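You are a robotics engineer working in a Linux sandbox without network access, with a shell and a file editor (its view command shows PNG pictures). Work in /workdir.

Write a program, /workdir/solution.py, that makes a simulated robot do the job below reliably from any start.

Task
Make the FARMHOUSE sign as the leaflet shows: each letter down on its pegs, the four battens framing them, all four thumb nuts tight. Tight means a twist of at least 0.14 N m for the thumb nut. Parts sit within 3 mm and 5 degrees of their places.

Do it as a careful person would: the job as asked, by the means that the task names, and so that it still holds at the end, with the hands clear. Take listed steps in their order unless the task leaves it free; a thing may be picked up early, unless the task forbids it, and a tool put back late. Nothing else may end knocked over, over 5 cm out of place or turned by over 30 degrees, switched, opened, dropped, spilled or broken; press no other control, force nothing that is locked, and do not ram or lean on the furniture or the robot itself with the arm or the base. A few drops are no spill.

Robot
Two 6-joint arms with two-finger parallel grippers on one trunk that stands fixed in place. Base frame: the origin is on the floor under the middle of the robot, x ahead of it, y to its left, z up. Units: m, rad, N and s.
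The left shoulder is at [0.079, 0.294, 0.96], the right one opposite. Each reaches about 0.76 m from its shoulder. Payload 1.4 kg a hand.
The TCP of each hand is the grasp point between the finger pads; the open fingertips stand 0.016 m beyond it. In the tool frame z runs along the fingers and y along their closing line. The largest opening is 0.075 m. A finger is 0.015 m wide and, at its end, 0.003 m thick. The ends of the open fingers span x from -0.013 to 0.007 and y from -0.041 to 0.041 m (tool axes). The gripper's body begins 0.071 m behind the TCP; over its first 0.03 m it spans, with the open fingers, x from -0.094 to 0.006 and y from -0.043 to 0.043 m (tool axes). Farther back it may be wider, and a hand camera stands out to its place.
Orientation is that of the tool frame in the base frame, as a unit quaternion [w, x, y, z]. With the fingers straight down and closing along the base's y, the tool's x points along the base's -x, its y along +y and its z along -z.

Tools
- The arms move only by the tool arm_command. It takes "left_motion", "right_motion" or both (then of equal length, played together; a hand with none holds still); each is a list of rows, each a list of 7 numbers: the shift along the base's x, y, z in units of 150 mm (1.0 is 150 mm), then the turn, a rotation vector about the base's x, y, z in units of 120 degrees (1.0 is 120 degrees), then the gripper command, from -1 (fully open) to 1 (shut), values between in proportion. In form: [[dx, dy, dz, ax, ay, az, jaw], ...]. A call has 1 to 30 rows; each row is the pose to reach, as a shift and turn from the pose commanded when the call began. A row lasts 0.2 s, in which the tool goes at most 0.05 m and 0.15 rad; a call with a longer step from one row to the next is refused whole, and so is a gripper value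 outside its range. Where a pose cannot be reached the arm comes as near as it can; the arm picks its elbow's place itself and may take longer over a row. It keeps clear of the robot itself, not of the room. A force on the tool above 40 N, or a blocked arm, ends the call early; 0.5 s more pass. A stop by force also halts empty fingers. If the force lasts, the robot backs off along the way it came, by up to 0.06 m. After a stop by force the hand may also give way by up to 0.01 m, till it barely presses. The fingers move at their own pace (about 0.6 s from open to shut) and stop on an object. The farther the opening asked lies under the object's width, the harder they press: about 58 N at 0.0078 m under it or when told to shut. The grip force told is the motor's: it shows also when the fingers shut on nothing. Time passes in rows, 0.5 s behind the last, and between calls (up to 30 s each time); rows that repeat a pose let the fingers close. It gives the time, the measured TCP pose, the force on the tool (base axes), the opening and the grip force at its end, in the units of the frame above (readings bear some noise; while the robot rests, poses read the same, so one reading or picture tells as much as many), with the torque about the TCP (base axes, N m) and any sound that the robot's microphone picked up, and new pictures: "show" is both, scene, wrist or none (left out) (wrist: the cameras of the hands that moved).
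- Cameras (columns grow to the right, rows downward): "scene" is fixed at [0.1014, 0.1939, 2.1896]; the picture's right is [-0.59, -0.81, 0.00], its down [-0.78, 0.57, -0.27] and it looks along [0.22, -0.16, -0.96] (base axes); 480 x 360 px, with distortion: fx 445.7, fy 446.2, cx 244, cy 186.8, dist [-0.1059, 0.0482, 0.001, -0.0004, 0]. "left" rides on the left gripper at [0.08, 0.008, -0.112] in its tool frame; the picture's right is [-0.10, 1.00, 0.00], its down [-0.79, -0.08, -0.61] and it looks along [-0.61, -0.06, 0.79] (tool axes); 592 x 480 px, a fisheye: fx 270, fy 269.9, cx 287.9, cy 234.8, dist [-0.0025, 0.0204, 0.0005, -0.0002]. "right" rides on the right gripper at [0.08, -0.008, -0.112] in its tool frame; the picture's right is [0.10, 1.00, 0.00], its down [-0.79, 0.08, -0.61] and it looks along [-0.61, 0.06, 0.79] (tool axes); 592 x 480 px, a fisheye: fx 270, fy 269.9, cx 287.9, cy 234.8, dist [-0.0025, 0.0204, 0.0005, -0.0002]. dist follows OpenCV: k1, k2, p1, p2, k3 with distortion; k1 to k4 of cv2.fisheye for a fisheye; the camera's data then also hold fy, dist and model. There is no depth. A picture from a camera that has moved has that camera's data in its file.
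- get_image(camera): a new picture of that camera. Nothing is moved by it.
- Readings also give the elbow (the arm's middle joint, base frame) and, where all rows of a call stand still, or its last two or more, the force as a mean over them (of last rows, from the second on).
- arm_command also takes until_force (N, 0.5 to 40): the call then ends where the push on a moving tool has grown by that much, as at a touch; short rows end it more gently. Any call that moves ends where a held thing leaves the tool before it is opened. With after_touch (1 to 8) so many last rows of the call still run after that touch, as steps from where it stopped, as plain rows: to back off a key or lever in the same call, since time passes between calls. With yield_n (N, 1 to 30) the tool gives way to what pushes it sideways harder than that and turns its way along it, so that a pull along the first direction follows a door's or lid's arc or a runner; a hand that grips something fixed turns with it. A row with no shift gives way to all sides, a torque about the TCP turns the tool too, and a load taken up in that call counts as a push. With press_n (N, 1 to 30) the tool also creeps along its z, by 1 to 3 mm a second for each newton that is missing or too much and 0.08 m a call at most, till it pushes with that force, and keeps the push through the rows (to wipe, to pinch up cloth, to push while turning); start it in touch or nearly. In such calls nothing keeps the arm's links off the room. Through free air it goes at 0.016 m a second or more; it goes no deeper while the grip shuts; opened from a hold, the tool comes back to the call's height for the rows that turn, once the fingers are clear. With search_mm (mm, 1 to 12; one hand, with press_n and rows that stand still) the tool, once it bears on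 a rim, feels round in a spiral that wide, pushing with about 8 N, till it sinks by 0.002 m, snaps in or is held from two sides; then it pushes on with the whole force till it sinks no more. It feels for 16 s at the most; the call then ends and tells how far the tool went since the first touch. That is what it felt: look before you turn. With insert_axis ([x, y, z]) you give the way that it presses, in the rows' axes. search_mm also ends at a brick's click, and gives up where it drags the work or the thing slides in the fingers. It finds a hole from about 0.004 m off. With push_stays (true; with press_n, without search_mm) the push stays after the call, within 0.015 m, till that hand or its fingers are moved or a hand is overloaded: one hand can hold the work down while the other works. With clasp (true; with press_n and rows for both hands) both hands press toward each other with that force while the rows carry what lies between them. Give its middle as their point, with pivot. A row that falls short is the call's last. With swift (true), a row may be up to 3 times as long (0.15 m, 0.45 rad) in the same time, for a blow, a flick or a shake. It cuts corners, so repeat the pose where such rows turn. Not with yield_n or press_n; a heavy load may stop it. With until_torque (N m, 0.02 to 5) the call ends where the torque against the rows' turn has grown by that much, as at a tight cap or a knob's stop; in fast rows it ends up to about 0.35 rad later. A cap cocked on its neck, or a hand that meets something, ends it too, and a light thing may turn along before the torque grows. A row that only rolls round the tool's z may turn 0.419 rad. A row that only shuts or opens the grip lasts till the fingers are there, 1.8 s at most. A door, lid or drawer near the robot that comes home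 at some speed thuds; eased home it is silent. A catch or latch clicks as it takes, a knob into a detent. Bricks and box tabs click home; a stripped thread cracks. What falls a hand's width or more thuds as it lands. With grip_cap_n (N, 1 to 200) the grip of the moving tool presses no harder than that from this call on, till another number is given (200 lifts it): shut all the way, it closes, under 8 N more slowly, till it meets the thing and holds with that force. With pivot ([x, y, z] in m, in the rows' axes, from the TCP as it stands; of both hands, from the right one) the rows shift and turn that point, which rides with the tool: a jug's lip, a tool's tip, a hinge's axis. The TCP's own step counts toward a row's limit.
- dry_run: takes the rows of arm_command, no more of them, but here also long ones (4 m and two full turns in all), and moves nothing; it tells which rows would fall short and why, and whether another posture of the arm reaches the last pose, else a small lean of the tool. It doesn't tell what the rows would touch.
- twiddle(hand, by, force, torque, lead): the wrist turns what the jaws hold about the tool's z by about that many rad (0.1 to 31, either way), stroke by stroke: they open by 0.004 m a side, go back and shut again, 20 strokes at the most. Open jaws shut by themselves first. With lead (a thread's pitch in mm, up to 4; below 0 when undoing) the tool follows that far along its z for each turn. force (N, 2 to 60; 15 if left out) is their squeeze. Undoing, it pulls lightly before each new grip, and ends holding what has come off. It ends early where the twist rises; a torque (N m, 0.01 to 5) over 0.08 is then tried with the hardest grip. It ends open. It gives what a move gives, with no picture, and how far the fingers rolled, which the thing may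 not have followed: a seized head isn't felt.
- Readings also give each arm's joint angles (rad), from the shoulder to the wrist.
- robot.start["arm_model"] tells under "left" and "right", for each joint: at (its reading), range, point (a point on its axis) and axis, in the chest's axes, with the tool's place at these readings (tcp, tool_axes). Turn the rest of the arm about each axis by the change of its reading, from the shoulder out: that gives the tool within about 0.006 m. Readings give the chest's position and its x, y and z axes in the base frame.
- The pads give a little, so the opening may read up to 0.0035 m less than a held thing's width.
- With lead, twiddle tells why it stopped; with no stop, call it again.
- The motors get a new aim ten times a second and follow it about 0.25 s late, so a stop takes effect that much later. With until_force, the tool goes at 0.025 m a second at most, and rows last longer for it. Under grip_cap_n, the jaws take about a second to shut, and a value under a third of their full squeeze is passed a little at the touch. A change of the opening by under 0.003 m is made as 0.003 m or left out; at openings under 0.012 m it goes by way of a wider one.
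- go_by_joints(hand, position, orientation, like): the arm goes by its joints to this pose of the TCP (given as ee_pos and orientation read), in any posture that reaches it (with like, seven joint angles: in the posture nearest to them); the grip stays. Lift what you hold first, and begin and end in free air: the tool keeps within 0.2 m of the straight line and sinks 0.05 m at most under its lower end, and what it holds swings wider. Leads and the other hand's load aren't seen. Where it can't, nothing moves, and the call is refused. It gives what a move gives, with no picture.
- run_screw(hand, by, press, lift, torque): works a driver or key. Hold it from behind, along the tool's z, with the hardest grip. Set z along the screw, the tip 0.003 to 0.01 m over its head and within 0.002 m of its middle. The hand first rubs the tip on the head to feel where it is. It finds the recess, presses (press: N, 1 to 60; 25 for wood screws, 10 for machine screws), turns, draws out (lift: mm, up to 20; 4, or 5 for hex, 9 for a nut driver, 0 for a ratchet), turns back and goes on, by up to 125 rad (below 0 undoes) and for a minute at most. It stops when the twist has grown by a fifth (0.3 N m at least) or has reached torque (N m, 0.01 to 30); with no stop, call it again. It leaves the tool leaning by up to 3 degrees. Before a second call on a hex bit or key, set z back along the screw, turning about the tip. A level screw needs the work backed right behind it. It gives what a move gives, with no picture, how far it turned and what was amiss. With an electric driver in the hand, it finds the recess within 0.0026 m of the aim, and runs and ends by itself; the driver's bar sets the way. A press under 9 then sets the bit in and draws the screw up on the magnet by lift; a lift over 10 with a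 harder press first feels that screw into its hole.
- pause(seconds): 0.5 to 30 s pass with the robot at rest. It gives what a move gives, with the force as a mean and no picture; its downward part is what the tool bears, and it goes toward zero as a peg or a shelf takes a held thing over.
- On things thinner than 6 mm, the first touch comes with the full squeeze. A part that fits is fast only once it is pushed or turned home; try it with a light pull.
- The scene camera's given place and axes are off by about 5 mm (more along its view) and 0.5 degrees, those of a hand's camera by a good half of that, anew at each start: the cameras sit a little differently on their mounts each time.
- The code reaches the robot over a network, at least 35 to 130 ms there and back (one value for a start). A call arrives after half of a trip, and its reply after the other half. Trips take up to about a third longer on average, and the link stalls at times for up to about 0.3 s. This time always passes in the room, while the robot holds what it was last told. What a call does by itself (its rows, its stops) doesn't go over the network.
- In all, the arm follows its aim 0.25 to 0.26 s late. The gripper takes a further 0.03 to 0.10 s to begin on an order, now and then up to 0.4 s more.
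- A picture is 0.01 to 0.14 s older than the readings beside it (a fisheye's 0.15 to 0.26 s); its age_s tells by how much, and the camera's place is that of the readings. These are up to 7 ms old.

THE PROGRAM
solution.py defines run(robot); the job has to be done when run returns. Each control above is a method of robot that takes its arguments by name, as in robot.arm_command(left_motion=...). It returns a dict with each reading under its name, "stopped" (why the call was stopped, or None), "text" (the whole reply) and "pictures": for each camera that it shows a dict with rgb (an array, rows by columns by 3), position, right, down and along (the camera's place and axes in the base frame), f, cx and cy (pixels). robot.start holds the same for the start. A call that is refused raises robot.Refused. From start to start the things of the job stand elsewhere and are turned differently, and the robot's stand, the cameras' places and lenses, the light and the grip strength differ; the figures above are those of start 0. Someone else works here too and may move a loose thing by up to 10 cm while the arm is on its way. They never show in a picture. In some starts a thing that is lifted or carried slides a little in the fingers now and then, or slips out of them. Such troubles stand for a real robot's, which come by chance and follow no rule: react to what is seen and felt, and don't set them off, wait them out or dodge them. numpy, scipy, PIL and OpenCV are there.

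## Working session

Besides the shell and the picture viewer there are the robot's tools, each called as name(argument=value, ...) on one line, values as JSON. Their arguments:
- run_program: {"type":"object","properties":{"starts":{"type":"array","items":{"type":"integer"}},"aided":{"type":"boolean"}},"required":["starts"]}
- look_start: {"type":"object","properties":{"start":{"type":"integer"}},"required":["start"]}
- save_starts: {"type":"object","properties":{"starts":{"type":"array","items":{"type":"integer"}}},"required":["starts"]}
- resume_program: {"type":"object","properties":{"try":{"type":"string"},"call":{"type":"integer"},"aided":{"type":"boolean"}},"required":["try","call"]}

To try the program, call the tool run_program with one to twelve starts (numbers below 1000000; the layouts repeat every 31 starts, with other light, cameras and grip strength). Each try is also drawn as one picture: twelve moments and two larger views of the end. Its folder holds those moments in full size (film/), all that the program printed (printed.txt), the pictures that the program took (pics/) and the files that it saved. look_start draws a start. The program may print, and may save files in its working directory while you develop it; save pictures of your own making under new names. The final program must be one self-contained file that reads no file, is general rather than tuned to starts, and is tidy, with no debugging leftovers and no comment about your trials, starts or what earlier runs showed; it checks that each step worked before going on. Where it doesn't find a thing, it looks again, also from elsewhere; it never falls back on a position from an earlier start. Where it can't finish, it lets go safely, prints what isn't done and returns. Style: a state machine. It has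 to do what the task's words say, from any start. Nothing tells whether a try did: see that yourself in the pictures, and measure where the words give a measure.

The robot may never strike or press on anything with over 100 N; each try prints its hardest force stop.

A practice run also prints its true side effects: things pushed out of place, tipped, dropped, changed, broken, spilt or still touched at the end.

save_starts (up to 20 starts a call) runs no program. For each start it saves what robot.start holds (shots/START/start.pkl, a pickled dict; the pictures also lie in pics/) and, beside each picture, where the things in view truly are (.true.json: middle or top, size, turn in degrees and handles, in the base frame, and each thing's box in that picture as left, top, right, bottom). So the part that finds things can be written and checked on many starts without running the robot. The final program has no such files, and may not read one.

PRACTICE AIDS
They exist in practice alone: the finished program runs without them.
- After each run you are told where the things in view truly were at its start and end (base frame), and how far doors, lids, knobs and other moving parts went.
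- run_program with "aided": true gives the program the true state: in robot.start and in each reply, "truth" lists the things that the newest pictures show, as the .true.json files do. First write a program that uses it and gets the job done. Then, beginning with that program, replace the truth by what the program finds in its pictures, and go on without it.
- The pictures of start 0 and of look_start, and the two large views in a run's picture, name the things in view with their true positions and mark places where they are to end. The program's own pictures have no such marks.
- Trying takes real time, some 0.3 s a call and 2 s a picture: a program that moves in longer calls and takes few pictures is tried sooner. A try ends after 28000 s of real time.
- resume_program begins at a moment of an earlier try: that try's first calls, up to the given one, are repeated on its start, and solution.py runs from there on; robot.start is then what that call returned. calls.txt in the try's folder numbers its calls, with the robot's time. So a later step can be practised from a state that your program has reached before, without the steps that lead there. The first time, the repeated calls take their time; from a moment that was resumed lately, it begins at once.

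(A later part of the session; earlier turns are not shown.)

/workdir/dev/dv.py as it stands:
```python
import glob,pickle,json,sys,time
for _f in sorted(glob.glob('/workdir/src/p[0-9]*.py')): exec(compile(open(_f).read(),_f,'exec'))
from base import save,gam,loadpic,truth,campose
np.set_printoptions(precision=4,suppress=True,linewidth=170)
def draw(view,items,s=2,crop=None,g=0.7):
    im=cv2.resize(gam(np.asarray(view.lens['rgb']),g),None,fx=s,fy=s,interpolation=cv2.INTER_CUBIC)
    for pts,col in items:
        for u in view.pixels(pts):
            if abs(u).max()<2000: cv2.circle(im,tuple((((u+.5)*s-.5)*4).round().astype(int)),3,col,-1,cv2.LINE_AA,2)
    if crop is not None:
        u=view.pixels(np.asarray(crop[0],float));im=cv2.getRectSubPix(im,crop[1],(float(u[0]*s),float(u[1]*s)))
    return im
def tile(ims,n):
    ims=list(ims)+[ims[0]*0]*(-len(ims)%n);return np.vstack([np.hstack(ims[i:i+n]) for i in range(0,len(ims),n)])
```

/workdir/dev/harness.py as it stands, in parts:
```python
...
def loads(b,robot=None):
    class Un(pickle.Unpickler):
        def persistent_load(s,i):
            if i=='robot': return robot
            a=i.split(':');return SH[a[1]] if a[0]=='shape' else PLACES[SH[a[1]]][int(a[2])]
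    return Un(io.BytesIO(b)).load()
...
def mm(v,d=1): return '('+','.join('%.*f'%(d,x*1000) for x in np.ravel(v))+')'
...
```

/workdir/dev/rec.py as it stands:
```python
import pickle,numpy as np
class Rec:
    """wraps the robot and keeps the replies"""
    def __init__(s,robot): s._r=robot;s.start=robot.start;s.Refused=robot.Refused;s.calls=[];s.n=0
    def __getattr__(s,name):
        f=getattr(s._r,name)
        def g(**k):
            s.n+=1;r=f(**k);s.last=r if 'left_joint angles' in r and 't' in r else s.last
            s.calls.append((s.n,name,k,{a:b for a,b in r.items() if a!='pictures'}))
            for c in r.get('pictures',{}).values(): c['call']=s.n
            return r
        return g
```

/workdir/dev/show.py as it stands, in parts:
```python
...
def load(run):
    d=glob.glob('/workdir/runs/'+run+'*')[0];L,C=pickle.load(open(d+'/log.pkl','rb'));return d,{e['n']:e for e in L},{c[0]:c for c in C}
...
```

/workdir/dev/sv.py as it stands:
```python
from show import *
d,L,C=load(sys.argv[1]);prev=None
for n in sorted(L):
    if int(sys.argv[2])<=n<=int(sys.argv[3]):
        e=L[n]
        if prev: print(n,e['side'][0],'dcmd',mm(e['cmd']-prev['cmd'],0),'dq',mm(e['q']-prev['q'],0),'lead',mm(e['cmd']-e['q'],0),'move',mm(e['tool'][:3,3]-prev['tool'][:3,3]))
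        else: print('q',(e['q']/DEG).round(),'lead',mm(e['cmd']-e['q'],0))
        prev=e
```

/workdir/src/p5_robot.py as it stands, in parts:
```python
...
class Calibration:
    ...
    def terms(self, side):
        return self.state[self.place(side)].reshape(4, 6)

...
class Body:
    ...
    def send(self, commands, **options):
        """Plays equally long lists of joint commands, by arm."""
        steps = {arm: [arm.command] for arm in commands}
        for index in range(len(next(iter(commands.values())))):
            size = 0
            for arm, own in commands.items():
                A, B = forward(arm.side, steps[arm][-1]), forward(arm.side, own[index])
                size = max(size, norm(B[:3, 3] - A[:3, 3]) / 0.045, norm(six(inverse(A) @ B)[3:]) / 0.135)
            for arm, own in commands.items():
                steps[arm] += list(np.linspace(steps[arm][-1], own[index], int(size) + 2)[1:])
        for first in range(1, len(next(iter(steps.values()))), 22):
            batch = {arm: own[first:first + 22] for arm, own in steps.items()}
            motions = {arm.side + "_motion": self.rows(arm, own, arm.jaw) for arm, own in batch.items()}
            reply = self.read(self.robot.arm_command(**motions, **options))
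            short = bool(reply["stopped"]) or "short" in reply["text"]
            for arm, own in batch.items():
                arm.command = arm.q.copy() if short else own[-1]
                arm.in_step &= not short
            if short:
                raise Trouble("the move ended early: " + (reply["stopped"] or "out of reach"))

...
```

```bash
cd /workdir; awk '/^approach 203/,0' runs/015_start0/trace.txt | grep -v PRINT | cut -c1-150; echo; awk '/^approach 174/,0' runs/015_start17/trace.txt | grep -v -e PRINT -e ' see'| cut -c1-150;echo; awk '/^approach 183/,/^approach 242/' runs/015_start5/trace.txt | grep -v -e PRINT -e ' see'| cut -c1-150
```

```text
approach 203 t347 rt664 A  cost0.1 at(-249,-125,-3) yaw-4 tilt1 left w37 o53 p10 l0
  see 206 l 0.98/161 (0.7,0.6,0.0) o54.1
    fit A none
!! Trouble the A is not where it was 206
recover 206 t352 rt674 
choose 207 t354 rt676 
seek 207 t354 rt676 
  see 209 l 0.97/145 (0.2,0.7,-0.7) o54.1
choose 209 t357 rt682 
approach 209 t357 rt683 A  cost1.1 at(-195,-112,-5) yaw1 tilt1 left w37 o53 p10 l0
  see 212 l 0.95/385 (0.4,-0.0,-0.2) o54.1
    fit A 0.98/131 (-0.9,-0.1,2.4) (-0.2,-0.3,1.7) tilt0.7
  see 214 l 0.98/164 (0.8,-0.0,0.2) o54.1
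    fit A 0.98/131 (0.0,-1.0,0.9) (-0.2,-1.0,0.6) tilt0.4
grip 215 t365 rt696 
!! Trouble the move ended early: stopped in row 3 (left hand): the held thing left the tool; the commanded pose is now the measured one 216
recover 216 t367 rt699 
choose 220 t372 rt705 
approach 220 t372 rt705 A  cost0.1 at(-195,-113,-2) yaw-0 tilt0 left w37 o53 p10 l0
  see 223 l 0.95/336 (0.1,0.4,-0.1) o52.7
    fit A none
!! Trouble the A is not where it was 223
recover 223 t376 rt712 
choose 224 t378 rt714 
seek 224 t378 rt714 
  see 226 l 0.97/277 (0.0,1.1,-0.1) o52.7
choose 226 t381 rt720 
approach 226 t381 rt720 A  cost0.2 at(-196,-153,-1) yaw-7 tilt10 left w37 o53 p-0 l0
  see 229 l 0.97/125 (-0.3,-0.3,-0.2) o52.7
    fit A 0.96/128 (-1.1,-3.3,2.0) (-0.4,-2.9,-5.5) tilt0.8
!! Trouble the A lies otherwise than planned 229
recover 229 t386 rt727 
choose 230 t388 rt729 
approach 230 t388 rt729 A  cost0.1 at(-197,-154,-3) yaw-8 tilt1 left w37 o53 p10 l0
  see 233 l 0.97/142 (-0.0,-0.7,-0.6) o52.7
    fit A 0.96/128 (0.2,0.4,-0.1) (0.0,0.5,-0.2) tilt0.2
  see 235 l 0.98/90 (-0.6,-0.7,-0.4) o52.7
    fit A 0.95/127 (-0.2,-0.5,0.4) (-0.1,-0.6,0.4) tilt1.0
!! Trouble the move ended early: out of reach 236
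recover 236 t394 rt739 
choose 239 t398 rt744 
end 239 board [ 0.4188 -0.0913  0.7463 -1.5907]

approach 174 t307 rt581 E  cost0.3 at(249,-125,-2) yaw2 tilt2 right w58 o74 p10 l0
    fit E 0.98/158 (-0.8,-0.3,0.2) (-0.6,-0.3,0.5) tilt0.4
    fit E 1.00/161 (0.1,-0.4,0.5) (0.1,-0.4,0.3) tilt0.5
grip 180 t315 rt594 
    fit E 1.00/123 (-0.7,0.1,1.9) (-0.4,0.1,1.9) tilt0.6
carry 183 t318 rt606 
align 184 t321 rt610 
    fit E 0.98/121 (0.4,0.4,25.8) (0.7,0.4,26.0) tilt0.7
    fit E 1.00/124 (1.7,0.1,18.6) (1.8,0.1,18.7) tilt0.2
    fit E 1.00/124 (1.5,0.1,18.5) (1.7,0.1,18.7) tilt0.2
    fit E 1.00/124 (1.2,0.1,18.7) (1.4,0.1,18.8) tilt0.1
insert 191 t325 rt625 
    move 192 (1.7,-1.4,7.1) F[-1.3, -0.5, 8.4]
    move 193 (0.9,0.8,8.1) F[6.2, 0.5, 1.0]
    move 194 (0.5,0.7,7.0) F[6.1, 1.5, 2.1]
    move 195 (-1.7,-2.8,-0.7) F[6.8, 1.5, -3.8]
align 195 t337 rt667 
    fit E 1.00/123 (-1.5,-2.3,21.0) (-1.6,-2.3,21.0) tilt0.1
    fit E 0.99/122 (-1.3,0.7,17.0) (-1.5,0.7,17.1) tilt0.2
    fit E 0.98/121 (-1.5,2.7,20.6) (-1.7,2.7,21.0) tilt0.5
    fit E 1.00/123 (-1.6,-1.6,18.3) (-1.7,-1.6,18.2) tilt0.2
    fit E 1.00/123 (-1.3,-2.8,17.7) (-1.5,-2.8,17.4) tilt0.4
    fit E 1.00/123 (-1.6,2.2,20.0) (-1.9,2.2,20.1) tilt0.3
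    fit E 0.99/122 (-1.0,2.5,19.8) (-1.0,2.5,19.9) tilt0.2
    fit E 1.00/124 (-1.7,3.9,19.1) (-1.6,3.9,19.6) tilt0.6
!! Trouble the holes do not come over their pins 211
recover 211 t350 rt706 
finish 211 t350 rt706 
end 212 board [ 0.4658 -0.0439  0.7477 -1.5895]

approach 183 t318 rt605 M  cost0.3 at(-0,-125,-3) yaw-2 tilt0 left w50 o66 p20 l0
    fit M 1.00/185 (0.5,0.1,0.1) (0.4,0.2,0.4) tilt0.6
    fit M 1.00/185 (-0.1,-0.4,0.5) (-0.1,-0.4,0.4) tilt0.7
grip 190 t332 rt623 
    fit M 0.99/142 (-0.0,-0.7,0.6) (-0.1,-0.6,0.4) tilt0.7
carry 193 t335 rt632 
align 194 t338 rt636 
    fit M 0.98/139 (-7.1,1.4,23.5) (-7.4,1.7,23.4) tilt0.2
    fit M 0.99/140 (-1.4,2.1,20.3) (-1.6,2.3,20.7) tilt0.4
    fit M 0.98/139 (-3.2,-0.2,17.6) (-3.5,0.1,17.5) tilt0.1
    fit M 0.98/139 (-3.8,-1.7,17.1) (-3.8,-1.7,16.6) tilt0.5
    fit M 0.98/139 (-2.0,-2.4,18.0) (-2.1,-2.2,17.5) tilt0.6
    fit M 0.99/140 (-0.6,2.4,18.8) (-0.6,2.4,19.0) tilt0.2
    fit M 0.99/140 (-1.2,1.5,18.4) (-1.4,1.7,18.4) tilt0.1
insert 207 t348 rt661 
    move 208 (-1.0,2.0,7.1) F[0.1, 0.6, 7.8]
    move 209 (0.1,2.7,8.0) F[-8.6, 5.7, 3.0]
    move 210 (2.7,5.5,8.6) F[-9.3, 6.8, 3.0]
    move 211 (-1.0,-1.3,-3.9) F[1.3, 0.3, -4.1]
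align 211 t360 rt706 
    fit M 0.98/139 (-0.7,-1.8,17.3) (-0.5,-2.0,16.8) tilt0.5
    fit M 0.97/138 (0.2,-0.7,17.6) (0.2,-0.7,17.4) tilt0.3
insert 214 t361 rt713 
    move 215 (1.5,1.4,7.9) F[1.5, -0.5, 6.7]
    move 216 (1.8,2.3,8.2) F[-9.7, 6.1, 2.6]
    move 217 (2.6,2.8,8.3) F[-8.8, 4.2, 2.6]
    move 218 (-1.1,-1.6,-7.1) F[0.2, -0.6, -4.2]
align 218 t373 rt757 
    fit M 1.00/142 (-1.2,-1.8,14.8) (-1.4,-1.6,14.2) tilt0.6
    fit M 0.99/141 (2.0,3.7,17.6) (2.3,3.5,18.2) tilt0.7
    fit M 1.00/142 (-0.9,-2.1,14.5) (-1.0,-2.0,14.2) tilt0.3
    fit M 0.99/141 (-1.1,-1.0,17.0) (-1.2,-0.9,16.7) tilt0.3
insert 225 t378 rt772 
    move 226 (0.5,1.6,7.9) F[0.0, -1.1, 6.2]
    move 227 (1.1,2.6,7.9) F[-3.3, 2.8, 3.5]
    move 228 (2.1,4.5,8.0) F[-8.5, 5.1, 3.2]
    move 229 (-1.8,-2.8,-6.0) F[0.0, 2.5, -4.8]
align 229 t389 rt811 
    fit M 0.99/140 (-2.9,-2.7,15.3) (-3.2,-2.3,14.5) tilt0.8
    fit M 1.00/142 (-0.8,-1.6,16.7) (-0.6,-1.8,16.2) tilt0.6
    fit M 0.99/141 (-1.0,-1.1,17.0) (-1.2,-1.0,16.6) tilt0.4
    fit M 0.99/140 (-0.5,-0.1,17.1) (-0.6,-0.0,17.0) tilt0.2
insert 236 t394 rt825 
    move 237 (0.8,0.0,2.1) F[0.4, -0.1, 3.4]
    move 238 (1.1,-1.0,-0.1) F[1.4, 0.2, 8.6]
release 238 t399 rt838 
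check 241 t403 rt846 
    fit M 0.98/182 (0.3,-0.5,0.0) (0.1,-0.4,0.1) tilt0.0
choose 242 t403 rt847 
approach 242 t403 rt847 R  cost0.2 at(-332,-125,-2) yaw3 tilt1 left w44 o60 p10 l0
```

```bash
cd /workdir/dev; python3 - <<'E'
from show import *
for r in('015_start0','015_start17','015_start5'):
    d,L,C=load(r);print(r,[n for n in L if n>(200,170,440)[('015_start0','015_start17','015_start5').index(r)]])
d,L,C=load('015_start0')
for n in range(210,240):
    if C[n][1]=='arm_command': r=C[n][3];print(n,r['left_ee_pos'],r['left_opening'],r['left_grasp_force'],r['left_force'],[l[:200] for l in r['text'].split('\n') if 'reach' in l or 'sound' in l or 'hear' in l])
E
```

```text
015_start0 [203, 206, 209, 212, 214, 223, 226, 229, 233, 235]
015_start17 [174, 177, 179, 183, 185, 187, 189, 191, 196, 198, 200, 202, 204, 206, 208, 210]
015_start5 [442, 444, 446, 448, 452, 454, 458]
210 [0.2982, 0.1177, 0.7887] 0.0541 0.1 [0.9, 0.2, 3.3] []
211 [0.2982, 0.1176, 0.7886] 0.0541 0.1 [-0.4, 0.5, 2.5] []
213 [0.2985, 0.1188, 0.7754] 0.0541 0.0 [-1.0, -0.5, 3.0] []
215 [0.2994, 0.1215, 0.7571] 0.0541 0.0 [-0.4, -0.3, 3.6] []
216 [0.3015, 0.121, 0.7563] 0.0 44.4 [1.0, 0.1, 0.6] []
217 [0.3016, 0.1211, 0.7563] 0.01 0.0 [0.3, -0.1, 0.8] []
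220 [0.3039, 0.1206, 0.7941] 0.01 0.1 [-1.7, 0.6, -4.6] []
221 [0.2987, 0.1172, 0.789] 0.01 0.1 [0.1, -0.3, 3.9] []
222 [0.2986, 0.1171, 0.7888] 0.0527 0.0 [-0.6, 0.1, 3.5] []
224 [0.3, 0.1157, 0.8261] 0.0527 0.0 [0.2, 0.2, -4.4] []
225 [0.3143, 0.1029, 0.8716] 0.0527 0.2 [-6.7, 5.0, 0.1] []
227 [0.2534, 0.1223, 0.7877] 0.0527 0.2 [1.9, 1.5, 3.8] []
228 [0.2534, 0.1223, 0.7876] 0.0527 0.0 [0.4, 0.6, 2.7] []
230 [0.2538, 0.1222, 0.8255] 0.0527 0.1 [1.0, 1.1, -4.3] []
231 [0.2577, 0.1218, 0.7884] 0.0527 0.0 [1.0, 0.0, 3.4] []
232 [0.258, 0.1214, 0.7883] 0.0527 0.0 [0.7, -0.3, 3.4] []
234 [0.2596, 0.1204, 0.7738] 0.0527 0.1 [1.5, 1.8, 3.1] []
236 [0.2595, 0.1204, 0.7737] 0.0527 0.1 [0.8, 0.2, 3.0] ["left hand out of reach, approached as far as the arm can: row 1 (row 1: the arm would meet the robot's body; short by 0.006 m and 0.052 rad)"]
239 [0.2597, 0.1197, 0.8104] 0.0527 0.1 [1.2, 0.6, -4.1] []
```

```bash
cd /workdir/dev; python3 sv.py 015_start17 185 211; python3 sv.py 015_start5 195 207; python3 - <<'E'
from show import *
from harness import loads
for r in('015_start17','015_start5'):
    C=pickle.load(open(glob.glob('../runs/'+r+'/ck.pkl')[0],'rb'));j=loads(C[max(C)][3])
    for a in j.cell.arms: print(mm(a.play[1],0),mm(a.play[-1],0),mm(j.cell.calibration.terms(a.side)[2]))
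E
```

```text
q [  2.  39.   6. -46.  -9. -96.] lead (6,30,-2,-9,20,-12)
187 r dcmd (5,10,17,-30,-56,0) dq (3,15,7,-19,-18,0) lead (9,25,8,-20,-18,-12) move (1.0,-0.4,-7.4)
189 r dcmd (0,1,-32,50,0,-5) dq (0,0,-1,3,0,-2) lead (9,27,-22,27,-18,-14) move (-0.1,0.0,-0.1)
191 r dcmd (-0,-0,-1,-2,0,0) dq (0,0,0,0,0,0) lead (9,26,-23,25,-18,-14) move (-0.1,0.1,-0.0)
196 r dcmd (-17,-69,29,6,43,35) dq (2,-14,8,6,5,3) lead (-10,-29,-2,25,20,17) move (-3.0,-2.5,2.4)
198 r dcmd (0,68,-25,-55,0,0) dq (0,21,-14,-9,0,-1) lead (-10,18,-13,-21,20,19) move (-0.0,3.0,-3.9)
200 r dcmd (-1,-61,0,49,3,-3) dq (-2,-12,-1,5,0,1) lead (-9,-31,-12,24,23,15) move (0.0,1.8,3.7)
202 r dcmd (-0,60,29,0,0,1) dq (0,5,10,0,2,0) lead (-9,25,6,24,21,16) move (-0.1,-4.0,-2.5)
204 r dcmd (-1,0,-28,0,0,0) dq (0,4,-5,9,0,0) lead (-10,21,-17,15,21,16) move (0.1,-1.1,-0.7)
206 r dcmd (-0,0,-7,-42,-0,0) dq (0,2,-14,-4,0,0) lead (-10,19,-10,-23,20,16) move (-0.1,4.8,2.5)
208 r dcmd (2,0,29,-2,-47,-38) dq (0,0,2,0,-7,-5) lead (-8,19,17,-26,-20,-17) move (0.6,0.4,-0.2)
210 r dcmd (-0,-60,5,-2,48,38) dq (-2,-4,1,-8,9,2) lead (-7,-37,21,-20,19,19) move (-0.5,1.3,-0.5)
q [-27.  51. -16. -56.   8.  24.] lead (-3,23,7,-16,-18,-12)
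197 l dcmd (-16,14,-26,-16,42,39) dq (-8,9,-3,-13,4,10) lead (-10,27,-16,-19,20,16) move (5.6,0.5,-2.9)
199 l dcmd (-0,-0,32,0,2,0) dq (-2,2,10,-5,5,2) lead (-8,25,6,-14,17,14) move (-1.7,-2.1,-3.0)
201 l dcmd (-1,2,-32,40,0,-37) dq (0,0,2,5,0,-9) lead (-10,27,-28,21,17,-13) move (-0.4,-1.6,-0.7)
203 l dcmd (1,-2,3,0,-40,38) dq (0,0,-7,7,-12,7) lead (-8,25,-18,14,-11,18) move (1.6,-0.5,0.9)
205 l dcmd (1,0,-1,-45,40,-39) dq (-2,3,-9,-10,10,-7) lead (-6,22,-10,-21,18,-15) move (1.4,4.4,1.1)
207 l dcmd (-2,-63,29,44,1,38) dq (0,-2,-1,7,2,7) lead (-8,-39,20,16,17,17) move (-0.6,-0.8,-0.5)
(3,25,14,23,17,13) (4,34,17,25,18,13) (2.7,0.4,1.5,2.1,3.4,2.0)
(5,23,11,21,19,15) (5,33,16,22,18,15) (3.3,2.1,0.2,2.1,3.2,2.1)
(4,23,15,17,15,15) (3,34,15,19,16,15) (2.9,2.4,0.6,1.7,3.4,2.3)
(2,30,14,16,16,11) (6,36,19,15,16,12) (2.4,1.1,0.6,1.4,3.1,1.5)
```

```bash
cd /workdir; ls; ls src dev; wc -l src/*.py; cat solution.py; cat src/p1*.py src/p2*.py
```

```text
dev
old
pics
runs
shots
solution.py
src
start0
v
dev:
__pycache__
a1.py
a2.py
a3.py
b1.py
b2.py
b3.py
b4.py
b5.py
b6.py
base.py
c1.py
dv.py
ed.py
ef.py
glyph.py
h1.py
h2.py
h3.py
h4.py
h5.py
harness.py
ih.py
kin0.py
lay.py
letters.pkl
mosaic.npy
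pl1.py
poses0.pkl
poses1.pkl
poses2.pkl
rec.py
s1.py
s2.py
s3.py
s4.py
s5.py
s6.py
show.py
sm.py
startposes.pkl
sv.py
sv2.py
sv3.py
t1.py
t10.py
t2.py
t3.py
t4.py
t5.py
t6.py
t7.py
t8.py
t9.py
u1.py
views.pkl

src:
p1_geometry.py
p2_shapes.py
p3_view.py
p4_find.py
p5_robot.py
p6_plan.py
p7_cell.py
p8_job.py
  139 src/p1_geometry.py
  260 src/p2_shapes.py
  173 src/p3_view.py
  214 src/p4_find.py
  264 src/p5_robot.py
  327 src/p6_plan.py
  118 src/p7_cell.py
  267 src/p8_job.py
 1762 total
import sys; sys.path.insert(0,'/workdir/dev')
import harness
def run(robot):
    harness.main(robot,stop=lambda j,n: n=='choose' and j.troubles>4)
"""Builds the FARMHOUSE sign: nine letters, two short battens, two long battens, four thumb nuts.

Every part is found in the hand cameras' pictures, measured again in the fingers and steered onto
its pegs or studs against the board as the same picture shows it. Lengths are in metres and angles
in radians; the shapes of the parts are written in millimetres.
"""
import cv2
import numpy as np
from numpy.linalg import norm

MM = 0.001
DEG = np.pi / 180
UP = np.array([0.0, 0.0, 1.0])
SIDES = ("left", "right")


# ---------------------------------------------------------------- rigid motions

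def turn(vector):
    return cv2.Rodrigues(np.asarray(vector, float))[0]


def turn_vector(R):
    w = np.array([R[2, 1] - R[1, 2], R[0, 2] - R[2, 0], R[1, 0] - R[0, 1]]) / 2
    sine, cosine = norm(w), (np.trace(R) - 1) / 2
    if cosine < -0.99:
        return cv2.Rodrigues(R)[0].ravel()
    return w * (np.arctan2(sine, cosine) / sine if sine > 1e-12 else 1.0)


def frame(R=None, at=None):
    M = np.eye(4)
    if R is not None:
        M[:3, :3] = R
    if at is not None:
        M[:3, 3] = at
    return M


def shift(x=0.0, y=0.0, z=0.0):
    return frame(at=(x, y, z))


def flat(x, y, z, yaw):
    return frame(turn(UP * yaw), (x, y, z))


def small(d):
    """The motion for six numbers: a shift and a turn vector."""
    return frame(turn(d[3:6]), d[:3])


def six(M):
    return np.r_[M[:3, 3], turn_vector(M[:3, :3])]


def inverse(M):
    return frame(M[:3, :3].T, -M[:3, :3].T @ M[:3, 3])


def apply(M, points):
    return np.asarray(points) @ M[:3, :3].T + M[:3, 3]


def between(A, B, share):
    R = turn(share * turn_vector(B[:3, :3] @ A[:3, :3].T)) @ A[:3, :3]
    return frame(R, A[:3, 3] + share * (B[:3, 3] - A[:3, 3]))


def yaw_of(M):
    return np.arctan2(M[1, 0], M[0, 0])


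def tilt_of(M):
    return np.arccos(np.clip(M[2, 2], -1, 1))


def wrap(angle):
    return (angle + np.pi) % (2 * np.pi) - np.pi


def unit(v):
    return v / (norm(v, axis=-1, keepdims=True) + 1e-12)


def quaternion(R):
    v = turn_vector(R)
    return [float(a) for a in np.r_[np.cos(norm(v) / 2), unit(v) * np.sin(norm(v) / 2)]]


# ---------------------------------------------------------------- the arm's links

DOWN = np.diag([-1.0, 1.0, -1.0])
JOINT_AXES = np.array([[0, 0, 1], [0, 1, 0], [0, 1, 0], [0, 1, 0], [1, 0, 0], [0, 0, 1]], float)
JOINT_POINTS = np.array([[60, 0, 0], [80, 0, 0], [80, 0, 264], [325, 0, 324], [325, 0, 250], [325, 0, 250]]) * MM
TOOL_AT_ZERO = frame(DOWN, np.array([281, 0, 83.7]) * MM)
SHOULDER = {"left": np.array([0, 0.3, 0.96]), "right": np.array([0, -0.3, 0.96])}
UPPER_ARM, FOREARM, WRIST = 0.264, np.hypot(0.245, 0.06), 0.074
ELBOW_STRAIGHT = -np.arctan2(0.245, 0.06)
JOINT_LOW = np.array([-1.9, -1.0, ELBOW_STRAIGHT + 0.16, -177.5 * DEG, -87.5 * DEG, -117.5 * DEG])
JOINT_HIGH = np.array([1.9, 1.9, 1.3, -2.5 * DEG, 87.5 * DEG, 117.5 * DEG])


def forward(side, q, with_jacobian=False):
    M = frame(at=SHOULDER[side])
    axes, points = [], []
    for axis, point, angle in zip(JOINT_AXES, JOINT_POINTS, q):
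        axes.append(M[:3, :3] @ axis)
        points.append(apply(M, point))
        R = turn(axis * angle)
        M = M @ frame(R, point - R @ point)
    M = M @ TOOL_AT_ZERO
    if not with_jacobian:
        return M
    return M, np.vstack([np.cross(axes, M[:3, 3] - np.array(points)).T, np.transpose(axes)])


def backward(side, M):
    """The joint angles of a tool pose, elbow up; beyond its reach the arm is taken as stretched."""
    R = M[:3, :3] @ DOWN
    wrist = M[:3, 3] - SHOULDER[side] + R @ (JOINT_POINTS[5] - TOOL_AT_ZERO[:3, 3]) - JOINT_POINTS[0]
    swing = np.arctan2(wrist[1], wrist[0])
    Q = turn(-swing * UP) @ R
    pitch = np.arctan2(Q[0, 2], Q[2, 2])
    x = np.hypot(wrist[0], wrist[1]) - 0.02 + WRIST * np.sin(pitch)
    z = wrist[2] + WRIST * np.cos(pitch)
    a, b = UPPER_ARM, FOREARM
    d = np.clip(np.hypot(x, z), 0.05, a + b - 1e-9)
    shoulder = np.arctan2(x, z) - np.arccos((a * a + d * d - b * b) / (2 * a * d))
    elbow = np.pi - np.arccos((a * a + b * b - d * d) / (2 * a * b)) + ELBOW_STRAIGHT
    return np.array([swing, shoulder, elbow, pitch - shoulder - elbow,
                     -np.arcsin(np.clip(Q[1, 2], -1, 1)), np.arctan2(Q[1, 0], Q[1, 1])])


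def pointing(yaw, pitch=0.0, lean=0.0):
    """Fingers down, the camera looking toward yaw; pitch lifts the fingers that way, lean sideways."""
    return turn(UP * yaw) @ turn([0, -pitch, 0]) @ turn([lean, 0, 0]) @ DOWN


# ---------------------------------------------------------------- the shapes of the parts

# An edge is sought in one channel, a mix of red, green and blue; ANY takes any change of colour.
RED, GREEN, TIN, ORANGE, BRASS, LIGHT, DIM, ANY = range(8)
CHANNELS = np.array([(1, 0, 0), (0, 1, 0), (-0.5, 1.5, -2), (-1.3, 1.8, 0), (-1, -1, 2), (1 / 3, 1 / 3, 1 / 3),
                     (-1, 0, 0), (0, 0, 0)])
ANY_CHANGE = np.array([(1 / 3, 1 / 3, 1 / 3), (1.5, -1.5, 0), (0.5, 0.5, -1)])
ALWAYS, NEAR_SIDE, FAR_SIDE = 0, 1, -1


def arc(x, y, radius, start, end, pieces):
    angles = np.linspace(start, end, pieces + 1) * DEG
    return list(zip(x + radius * np.cos(angles), y + radius * np.sin(angles)))


def twice(points):
    return points + [(-x, -y) for x, y in points]


def box(length, width, x=0.0):
    return [(x + a * length / 2, b * width / 2) for a, b in ((-1, -1), (1, -1), (1, 1), (-1, 1))]


def edges_along(points, channel, step, margin=1.0, when=ALWAYS, closed=True):
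    """Samples of a line in mm, as rows: place, direction, channel, when it shows.

    In the picture the channel has to rise toward the line's right, as seen from above.
    """
    points = np.asarray(points, float)
    rows = []
    for a, b in zip(points if closed else points[:-1], np.roll(points, -1, 0)):
        length = norm(b - a)
        end = min(margin, length / 2)
        count = max(1, round((length - 2 * end) / step))
        for s in end + (np.arange(count) + 0.5) * (length - 2 * end) / count:
            rows.append(np.r_[(a + s / length * (b - a)) * MM, (b - a) / length, channel, when])
    return np.array(rows)


def at_height(points, z):
    return np.c_[np.asarray(points, float), np.full(len(points), z)]


def hole_edges(x, y, z, channel):
    return edges_along(at_height(arc(x, y, HOLE / 2, 360, 0, 10)[:-1], z), channel, 2.0)


def moved(edges, M):
    return np.c_[apply(M, edges[:, :3]), edges[:, 3:6] @ M[:3, :3].T, edges[:, 6:]]


class Shape:
    """An outline drawn out to a height, with its origin in the middle."""

    GRID, BORDER = 0.5, 12.0

    def __init__(self, name, kind, loops, height, holes, grips, symmetric=False):
        self.name, self.kind, self.loops, self.symmetric = name, kind, loops, symmetric
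        self.height = height * MM
        self.holes = np.array(holes, float) * MM
        self.grips = grips
        self.outline = np.array(loops[0], float) * MM
        self.radius = norm(self.outline, axis=1).max()
        self.corner = np.array(loops[0], float).min(0) - self.BORDER
        columns, rows = (-2 * self.corner / self.GRID + 1).astype(int)
        inside = np.zeros((rows, columns), np.uint8)
        polygons = [np.int32((np.array(loop) - self.corner) / self.GRID * 16) for loop in loops]
        cv2.fillPoly(inside, polygons, 1, shift=4)
        gap = cv2.distanceTransform(1 - inside, cv2.DIST_L2, 5) - cv2.distanceTransform(inside, cv2.DIST_L2, 5)
        self.gaps = gap * self.GRID * MM
        self.edges = None

    def gap(self, points):
        """The distance of points from the solid, below zero within it."""
        cell = (points[..., :2] / MM - self.corner) / self.GRID
        near = np.clip(cell, 0, np.array(self.gaps.shape[::-1]) - 1)
        index = np.rint(near).astype(int)
        level = self.gaps[index[..., 1], index[..., 0]] + norm(cell - near, axis=-1) * self.GRID * MM
        return np.maximum(level, np.abs(points[..., 2]) - self.height / 2)

    @property
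    def close_edges(self):
        """The edges for a close look at a part that is known to be there, whatever lies behind it."""
        in_hole = norm(self.edges[:, None, :2] - self.holes, axis=2).min(1) < 0.51 * HOLE * MM
        return np.c_[self.edges[:, :6], np.where(in_hole, DIM, ANY), self.edges[:, 7]]


WORD = "FARMHOUSE"
HOLE = 6.0
LETTER_PITCH, LETTER_HEIGHT = 60.0, 16.0
BATTEN_WIDTH, BATTEN_HEIGHT = 20.0, 18.0
BOARD_LENGTH, BOARD_WIDTH, BOARD_HEIGHT = 600.0, 134.0, 10.0
STUD_X, STUD_Y = 290.0, 57.0
PEG_HEIGHT, PEG_RADIUS = 14.5 * MM, 2.4 * MM
STUD_HEIGHT, STUD_RADIUS = 28.0 * MM, 2.5 * MM
MAT_HEIGHT = 8.0 * MM
MAT_Z = -BOARD_HEIGHT * MM
TABLE_Z = MAT_Z - MAT_HEIGHT

HALF_S = [(22.2, 16.8), (19, 22.7), (14.8, 26.2), (10.2, 28.3), (5, 29), (-5, 29), (-10.6, 28.1), (-15.6, 25.7),
          (-19.6, 21.8), (-22.2, 16.8), (-23, 11.2), (-22.1, 5.6), (-19.5, 0.5), (-15.6, -3.2), (-10.5, -5.7),
          (-5, -6.3), (5.1, -6.2), (8.9, -7.4), (10.8, -11.4), (8.7, -15.3), (5.1, -16.3), (-5.1, -16.3),
          (-8.7, -15.3), (-10.9, -11.5)]
BOWL = arc(-5, -11, 18, 180, 270, 3) + arc(5, -11, 18, 270, 360, 3)
INNER_BOWL = arc(5, -11, 5, 360, 270, 2) + arc(-5, -11, 5, 270, 180, 2)
OUTLINES = {
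    "F": [[(-21.5, -29), (-8.5, -29), (-8.5, -8), (14.5, -8), (14.5, 4), (-8.5, 4), (-8.5, 16), (21.5, 16),
           (21.5, 29), (-21.5, 29)]],
    "A": [[(-24, -29), (-10, -29), (-7.25, -18), (7.25, -18), (10, -29), (24, -29), (8, 29), (-8, 29)],
          [(4.5, -7), (-4.5, -7), (0, 11)]],
    "R": [[(-23, -29), (-10, -29), (-10, -8), (-4, -8), (8, -29), (23, -29), (10.4, -7.1)]
          + arc(7, 6, 14, -60, 0, 2) + arc(7, 15, 14, 0, 90, 3) + [(-23, 29)],
          [(7, 4), (-10, 4), (-10, 17), (7, 17)]],
    "M": [[(-25, -29), (-12.5, -29), (-12.5, 5), (-4, -19), (4, -19), (12.5, 5), (12.5, -29), (25, -29),
           (25, 29), (10, 29), (0, 0), (-10, 29), (-25, 29)]],
    "H": [twice([(-23, -29), (-10, -29), (-10, -6), (10, -6), (10, -29), (23, -29)])],
    "O": [twice(BOWL), twice(INNER_BOWL)],
    "U": [BOWL + [(23, 29), (10, 29)] + INNER_BOWL + [(-10, 29), (-23, 29)]],
    "S": [twice(HALF_S)],
    "E": [[(-21.5, -29), (21.5, -29), (21.5, -16), (-8.5, -16), (-8.5, -6), (14.5, -6), (14.5, 6), (-8.5, 6),
           (-8.5, 16), (21.5, 16), (21.5, 29), (-21.5, 29)]],
}
LETTER_HOLES = {
    "F": [(-15, -21), (13.5, 22.5)], "A": [(-15, -21), (0, 21)], "R": [(11, -21), (-16.5, 21.5)],
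    "M": [(-18.8, -21), (18, 22)], "H": [(-16.5, -21), (16.5, 21)], "O": [(0, -22.5), (0, 22.5)],
    "U": [(0, -22.5), (-16.5, 21)], "S": [(0, -22.5), (0, 22.5)], "E": [(13.5, -22.5), (13.5, 22.5)],
}
# A grip is: x and y of its middle, the direction in which the fingers close (degrees), its width.
LETTER_GRIPS = {
    "F": [(-3.5, -2, 0, 36), (-15, 0, 90, 58)],
    "A": [(0, -4, 0, 37)],
    "R": [(-1, 9, 0, 44), (-16, 0, 90, 58)],
    "M": [(0, 0, 0, 50), (-18.5, 0, 90, 58), (18.5, 0, 90, 58)],
    "H": [(0, 0, 0, 46), (-16.5, 0, 90, 58), (16.5, 0, 90, 58)],
    "O": [(0, 0, 0, 46), (0, 0, 90, 58)],
    "U": [(0, 0, 0, 46)],
    "S": [(0, 0, 90, 58), (0, 14, 0, 45), (0, -14, 0, 45)],
    "E": [(-3.5, 0, 0, 36), (-3, 0, 90, 58)],
}


def letter_shape(name):
    shape = Shape(name, "letter", OUTLINES[name], LETTER_HEIGHT, LETTER_HOLES[name], LETTER_GRIPS[name],
                  symmetric=name in "HOS")
    top = LETTER_HEIGHT / 2
    shape.edges = np.vstack([edges_along(at_height(loop, top), TIN, 2.0) for loop in shape.loops]
                            + [hole_edges(x, y, top, TIN) for x, y in LETTER_HOLES[name]])
    return shape


LETTERS = {name: letter_shape(name) for name in WORD}


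def letter_place(name):
    """Where a letter belongs, in the board's frame: its top's middle, x along the word."""
    return shift((WORD.index(name) - 4) * LETTER_PITCH * MM, 0, LETTER_HEIGHT * MM / 2)


BOARD = Shape("board", "board", [box(BOARD_LENGTH, BOARD_WIDTH)], BOARD_HEIGHT, [], [])
BOARD.edges = np.vstack(
    [edges_along(at_height(np.array(loop) + letter_place(name)[:2, 3] / MM, 0), RED, 3.0, 1.5)
     for name in WORD for loop in OUTLINES[name]]
    + [edges_along(at_height(BOARD.loops[0], 0), GREEN, 4.0, 3.0, FAR_SIDE),
       edges_along(at_height(BOARD.loops[0], -BOARD_HEIGHT), GREEN, 4.0, 3.0, NEAR_SIDE)])
PEGS = np.vstack([apply(letter_place(name), at_height(LETTERS[name].holes, -LETTER_HEIGHT * MM / 2)) for name in WORD])
STUDS = np.array([[a * STUD_X, b * STUD_Y, 0] for a in (-1, 1) for b in (-1, 1)]) * MM


MAT = Shape("mat", "mat", [box(860, 340)], MAT_HEIGHT / MM, [], [])
MAT_PLACE = shift(0, 3 * MM, MAT_Z - MAT_HEIGHT / 2)
PIN = Shape("pin", "pin", [arc(0, 0, 2.5, 0, 360, 8)[:-1]], 2 * PEG_HEIGHT / MM, [], [])
STUD = Shape("stud", "pin", [arc(0, 0, 2.5, 0, 360, 8)[:-1]], 2 * STUD_HEIGHT / MM, [], [])


def batten_shape(name, length, lap_below):
    """A batten with a half lap and a hole at each end; the lap is its lower or its upper half."""
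    end, half, top = length / 2, BATTEN_WIDTH / 2, BATTEN_HEIGHT / 2
    holes = [(-end + half, 0), (end - half, 0)]
    shape = Shape(name, name, [box(length, BATTEN_WIDTH)], BATTEN_HEIGHT, holes, [(0, 0, 90, BATTEN_WIDTH)], True)
    body = box(length - 2 * BATTEN_WIDTH, BATTEN_WIDTH)
    rows = [hole_edges(x, y, 0 if lap_below else top, DIM) for x, y in holes]
    upper, lower = (body, shape.loops[0]) if lap_below else (shape.loops[0], body)
    for sign in (1, -1):
        lap = np.array([(end - 2 * half, -half), (end, -half), (end, half), (end - 2 * half, half)]) * sign
        when = FAR_SIDE if lap_below else NEAR_SIDE
        rows.append(edges_along(at_height(lap, 0), ORANGE, 2.0, 1.5, when, closed=False))
    outer = edges_along(at_height(upper, top), ORANGE, 3.0, 1.5, FAR_SIDE)
    under = edges_along(at_height(lower, -top), ORANGE, 3.0, 1.5, NEAR_SIDE)
    rows += [outer[np.abs(outer[:, 3]) > (0.5 if lap_below else -1)],
             under[np.abs(under[:, 3]) > (-1 if lap_below else 0.5)],
             edges_along(at_height(upper, top), DIM, 3.0, 1.5, NEAR_SIDE)]
    shape.edges = np.vstack(rows)
    return shape


SHORT = batten_shape("short batten", BOARD_WIDTH, lap_below=True)
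LONG = batten_shape("long batten", BOARD_LENGTH, lap_below=False)

# A thumb nut is two round bodies, given as (radius, height) pairs: the knob and the collar.
NUT_BODIES = [[(11, -4), (11, 6), (8.5, 9)], [(7, -9), (7, -4)]]
NUT = Shape("thumb nut", "nut", [arc(0, 0, 11, 0, 360, 16)[:-1]], 18.0, [(0, 0)], [])


def nut_edges(eye):
    """The outline of a nut as it shows from the eye, in the nut's frame."""
    ahead = unit(eye)
    right = unit(np.cross([0.36, 0.48, 0.8] if abs(ahead[2]) < 0.3 else [1, 0, 0], ahead))
    plane = np.array([right, np.cross(ahead, right)])

    def on_plane(points):
        return np.float32((points - eye) @ plane.T / ((eye - points) @ ahead)[:, None] * norm(eye) / MM)

    hulls = []
    for body in NUT_BODIES:
        points = np.vstack([at_height(arc(0, 0, radius, 0, 360, 24)[:-1], z) for radius, z in body])
        hulls.append(points[cv2.convexHull(on_plane(points * MM), returnPoints=False)[:, 0]])
    rows = []
    for own, other in (hulls, hulls[::-1]):
        edges, cover = edges_along(own, LIGHT, 1.5, 0.0), on_plane(other * MM)
        rows.append(edges[[cv2.pointPolygonTest(cover, point.tolist(), True) < -0.3 for point in on_plane(edges[:, :3])]])
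    return np.vstack(rows)


def post_edges(feet, radius, low, high, channel, eye):
    """The two sides of upright round posts, as they show from the eye."""
    rows = []
    for foot in feet:
        toward = unit((eye - foot) * [1, 1, 0])
        across = np.cross(UP, toward)
        for z in np.arange(low, high, 2 * MM):
            for sign in (1, -1):
                rows.append(np.r_[foot + sign * radius * across + z * UP, sign * UP, channel, ALWAYS])
    return np.array(rows).reshape(-1, 8)


# One finger in the tool's frame, with the jaws shut: the outer edge on the camera's side, and the
# far edge of its pad.
FINGER_BACK = np.array([(6.5, 2.0, 15.6), (6.5, 2.9, 12), (6.5, 4.9, 0), (6.5, 7, -12), (6.5, 12.9, -26),
                        (6.5, 18.2, -38), (6.5, 24, -56)])
FINGER_PAD = np.array([(4.5, 0, 16), (-4.5, 0, 16), (-8.5, 0, 13), (-21.5, 0.4, -0.5), (-35.5, 1.3, -16),
                       (-52, 2.2, -34)])


def finger_edges(opening):
    rows = []
    for sign in (1, -1):
        for line, way in ((FINGER_BACK[:-1], -sign), (FINGER_PAD[:-1], sign)):
            line = (line + [0, opening / MM / 2, 0]) * [1, sign, 1]
            rows.append(edges_along(line[::way], LIGHT, 1.5, 0.3, closed=False))
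    return np.vstack(rows)


def nominal_mount(side):
    """The hand camera in the tool's frame."""
    s = 1 if side == "left" else -1
    u, _, v = np.linalg.svd(np.array([[-0.0985 * s, 0.995, 0], [-0.787, -0.078 * s, -0.612],
                                      [-0.609, -0.060 * s, 0.791]]).T)
    return frame(u @ v, (0.08, 0.008 * s, -0.1113))
```

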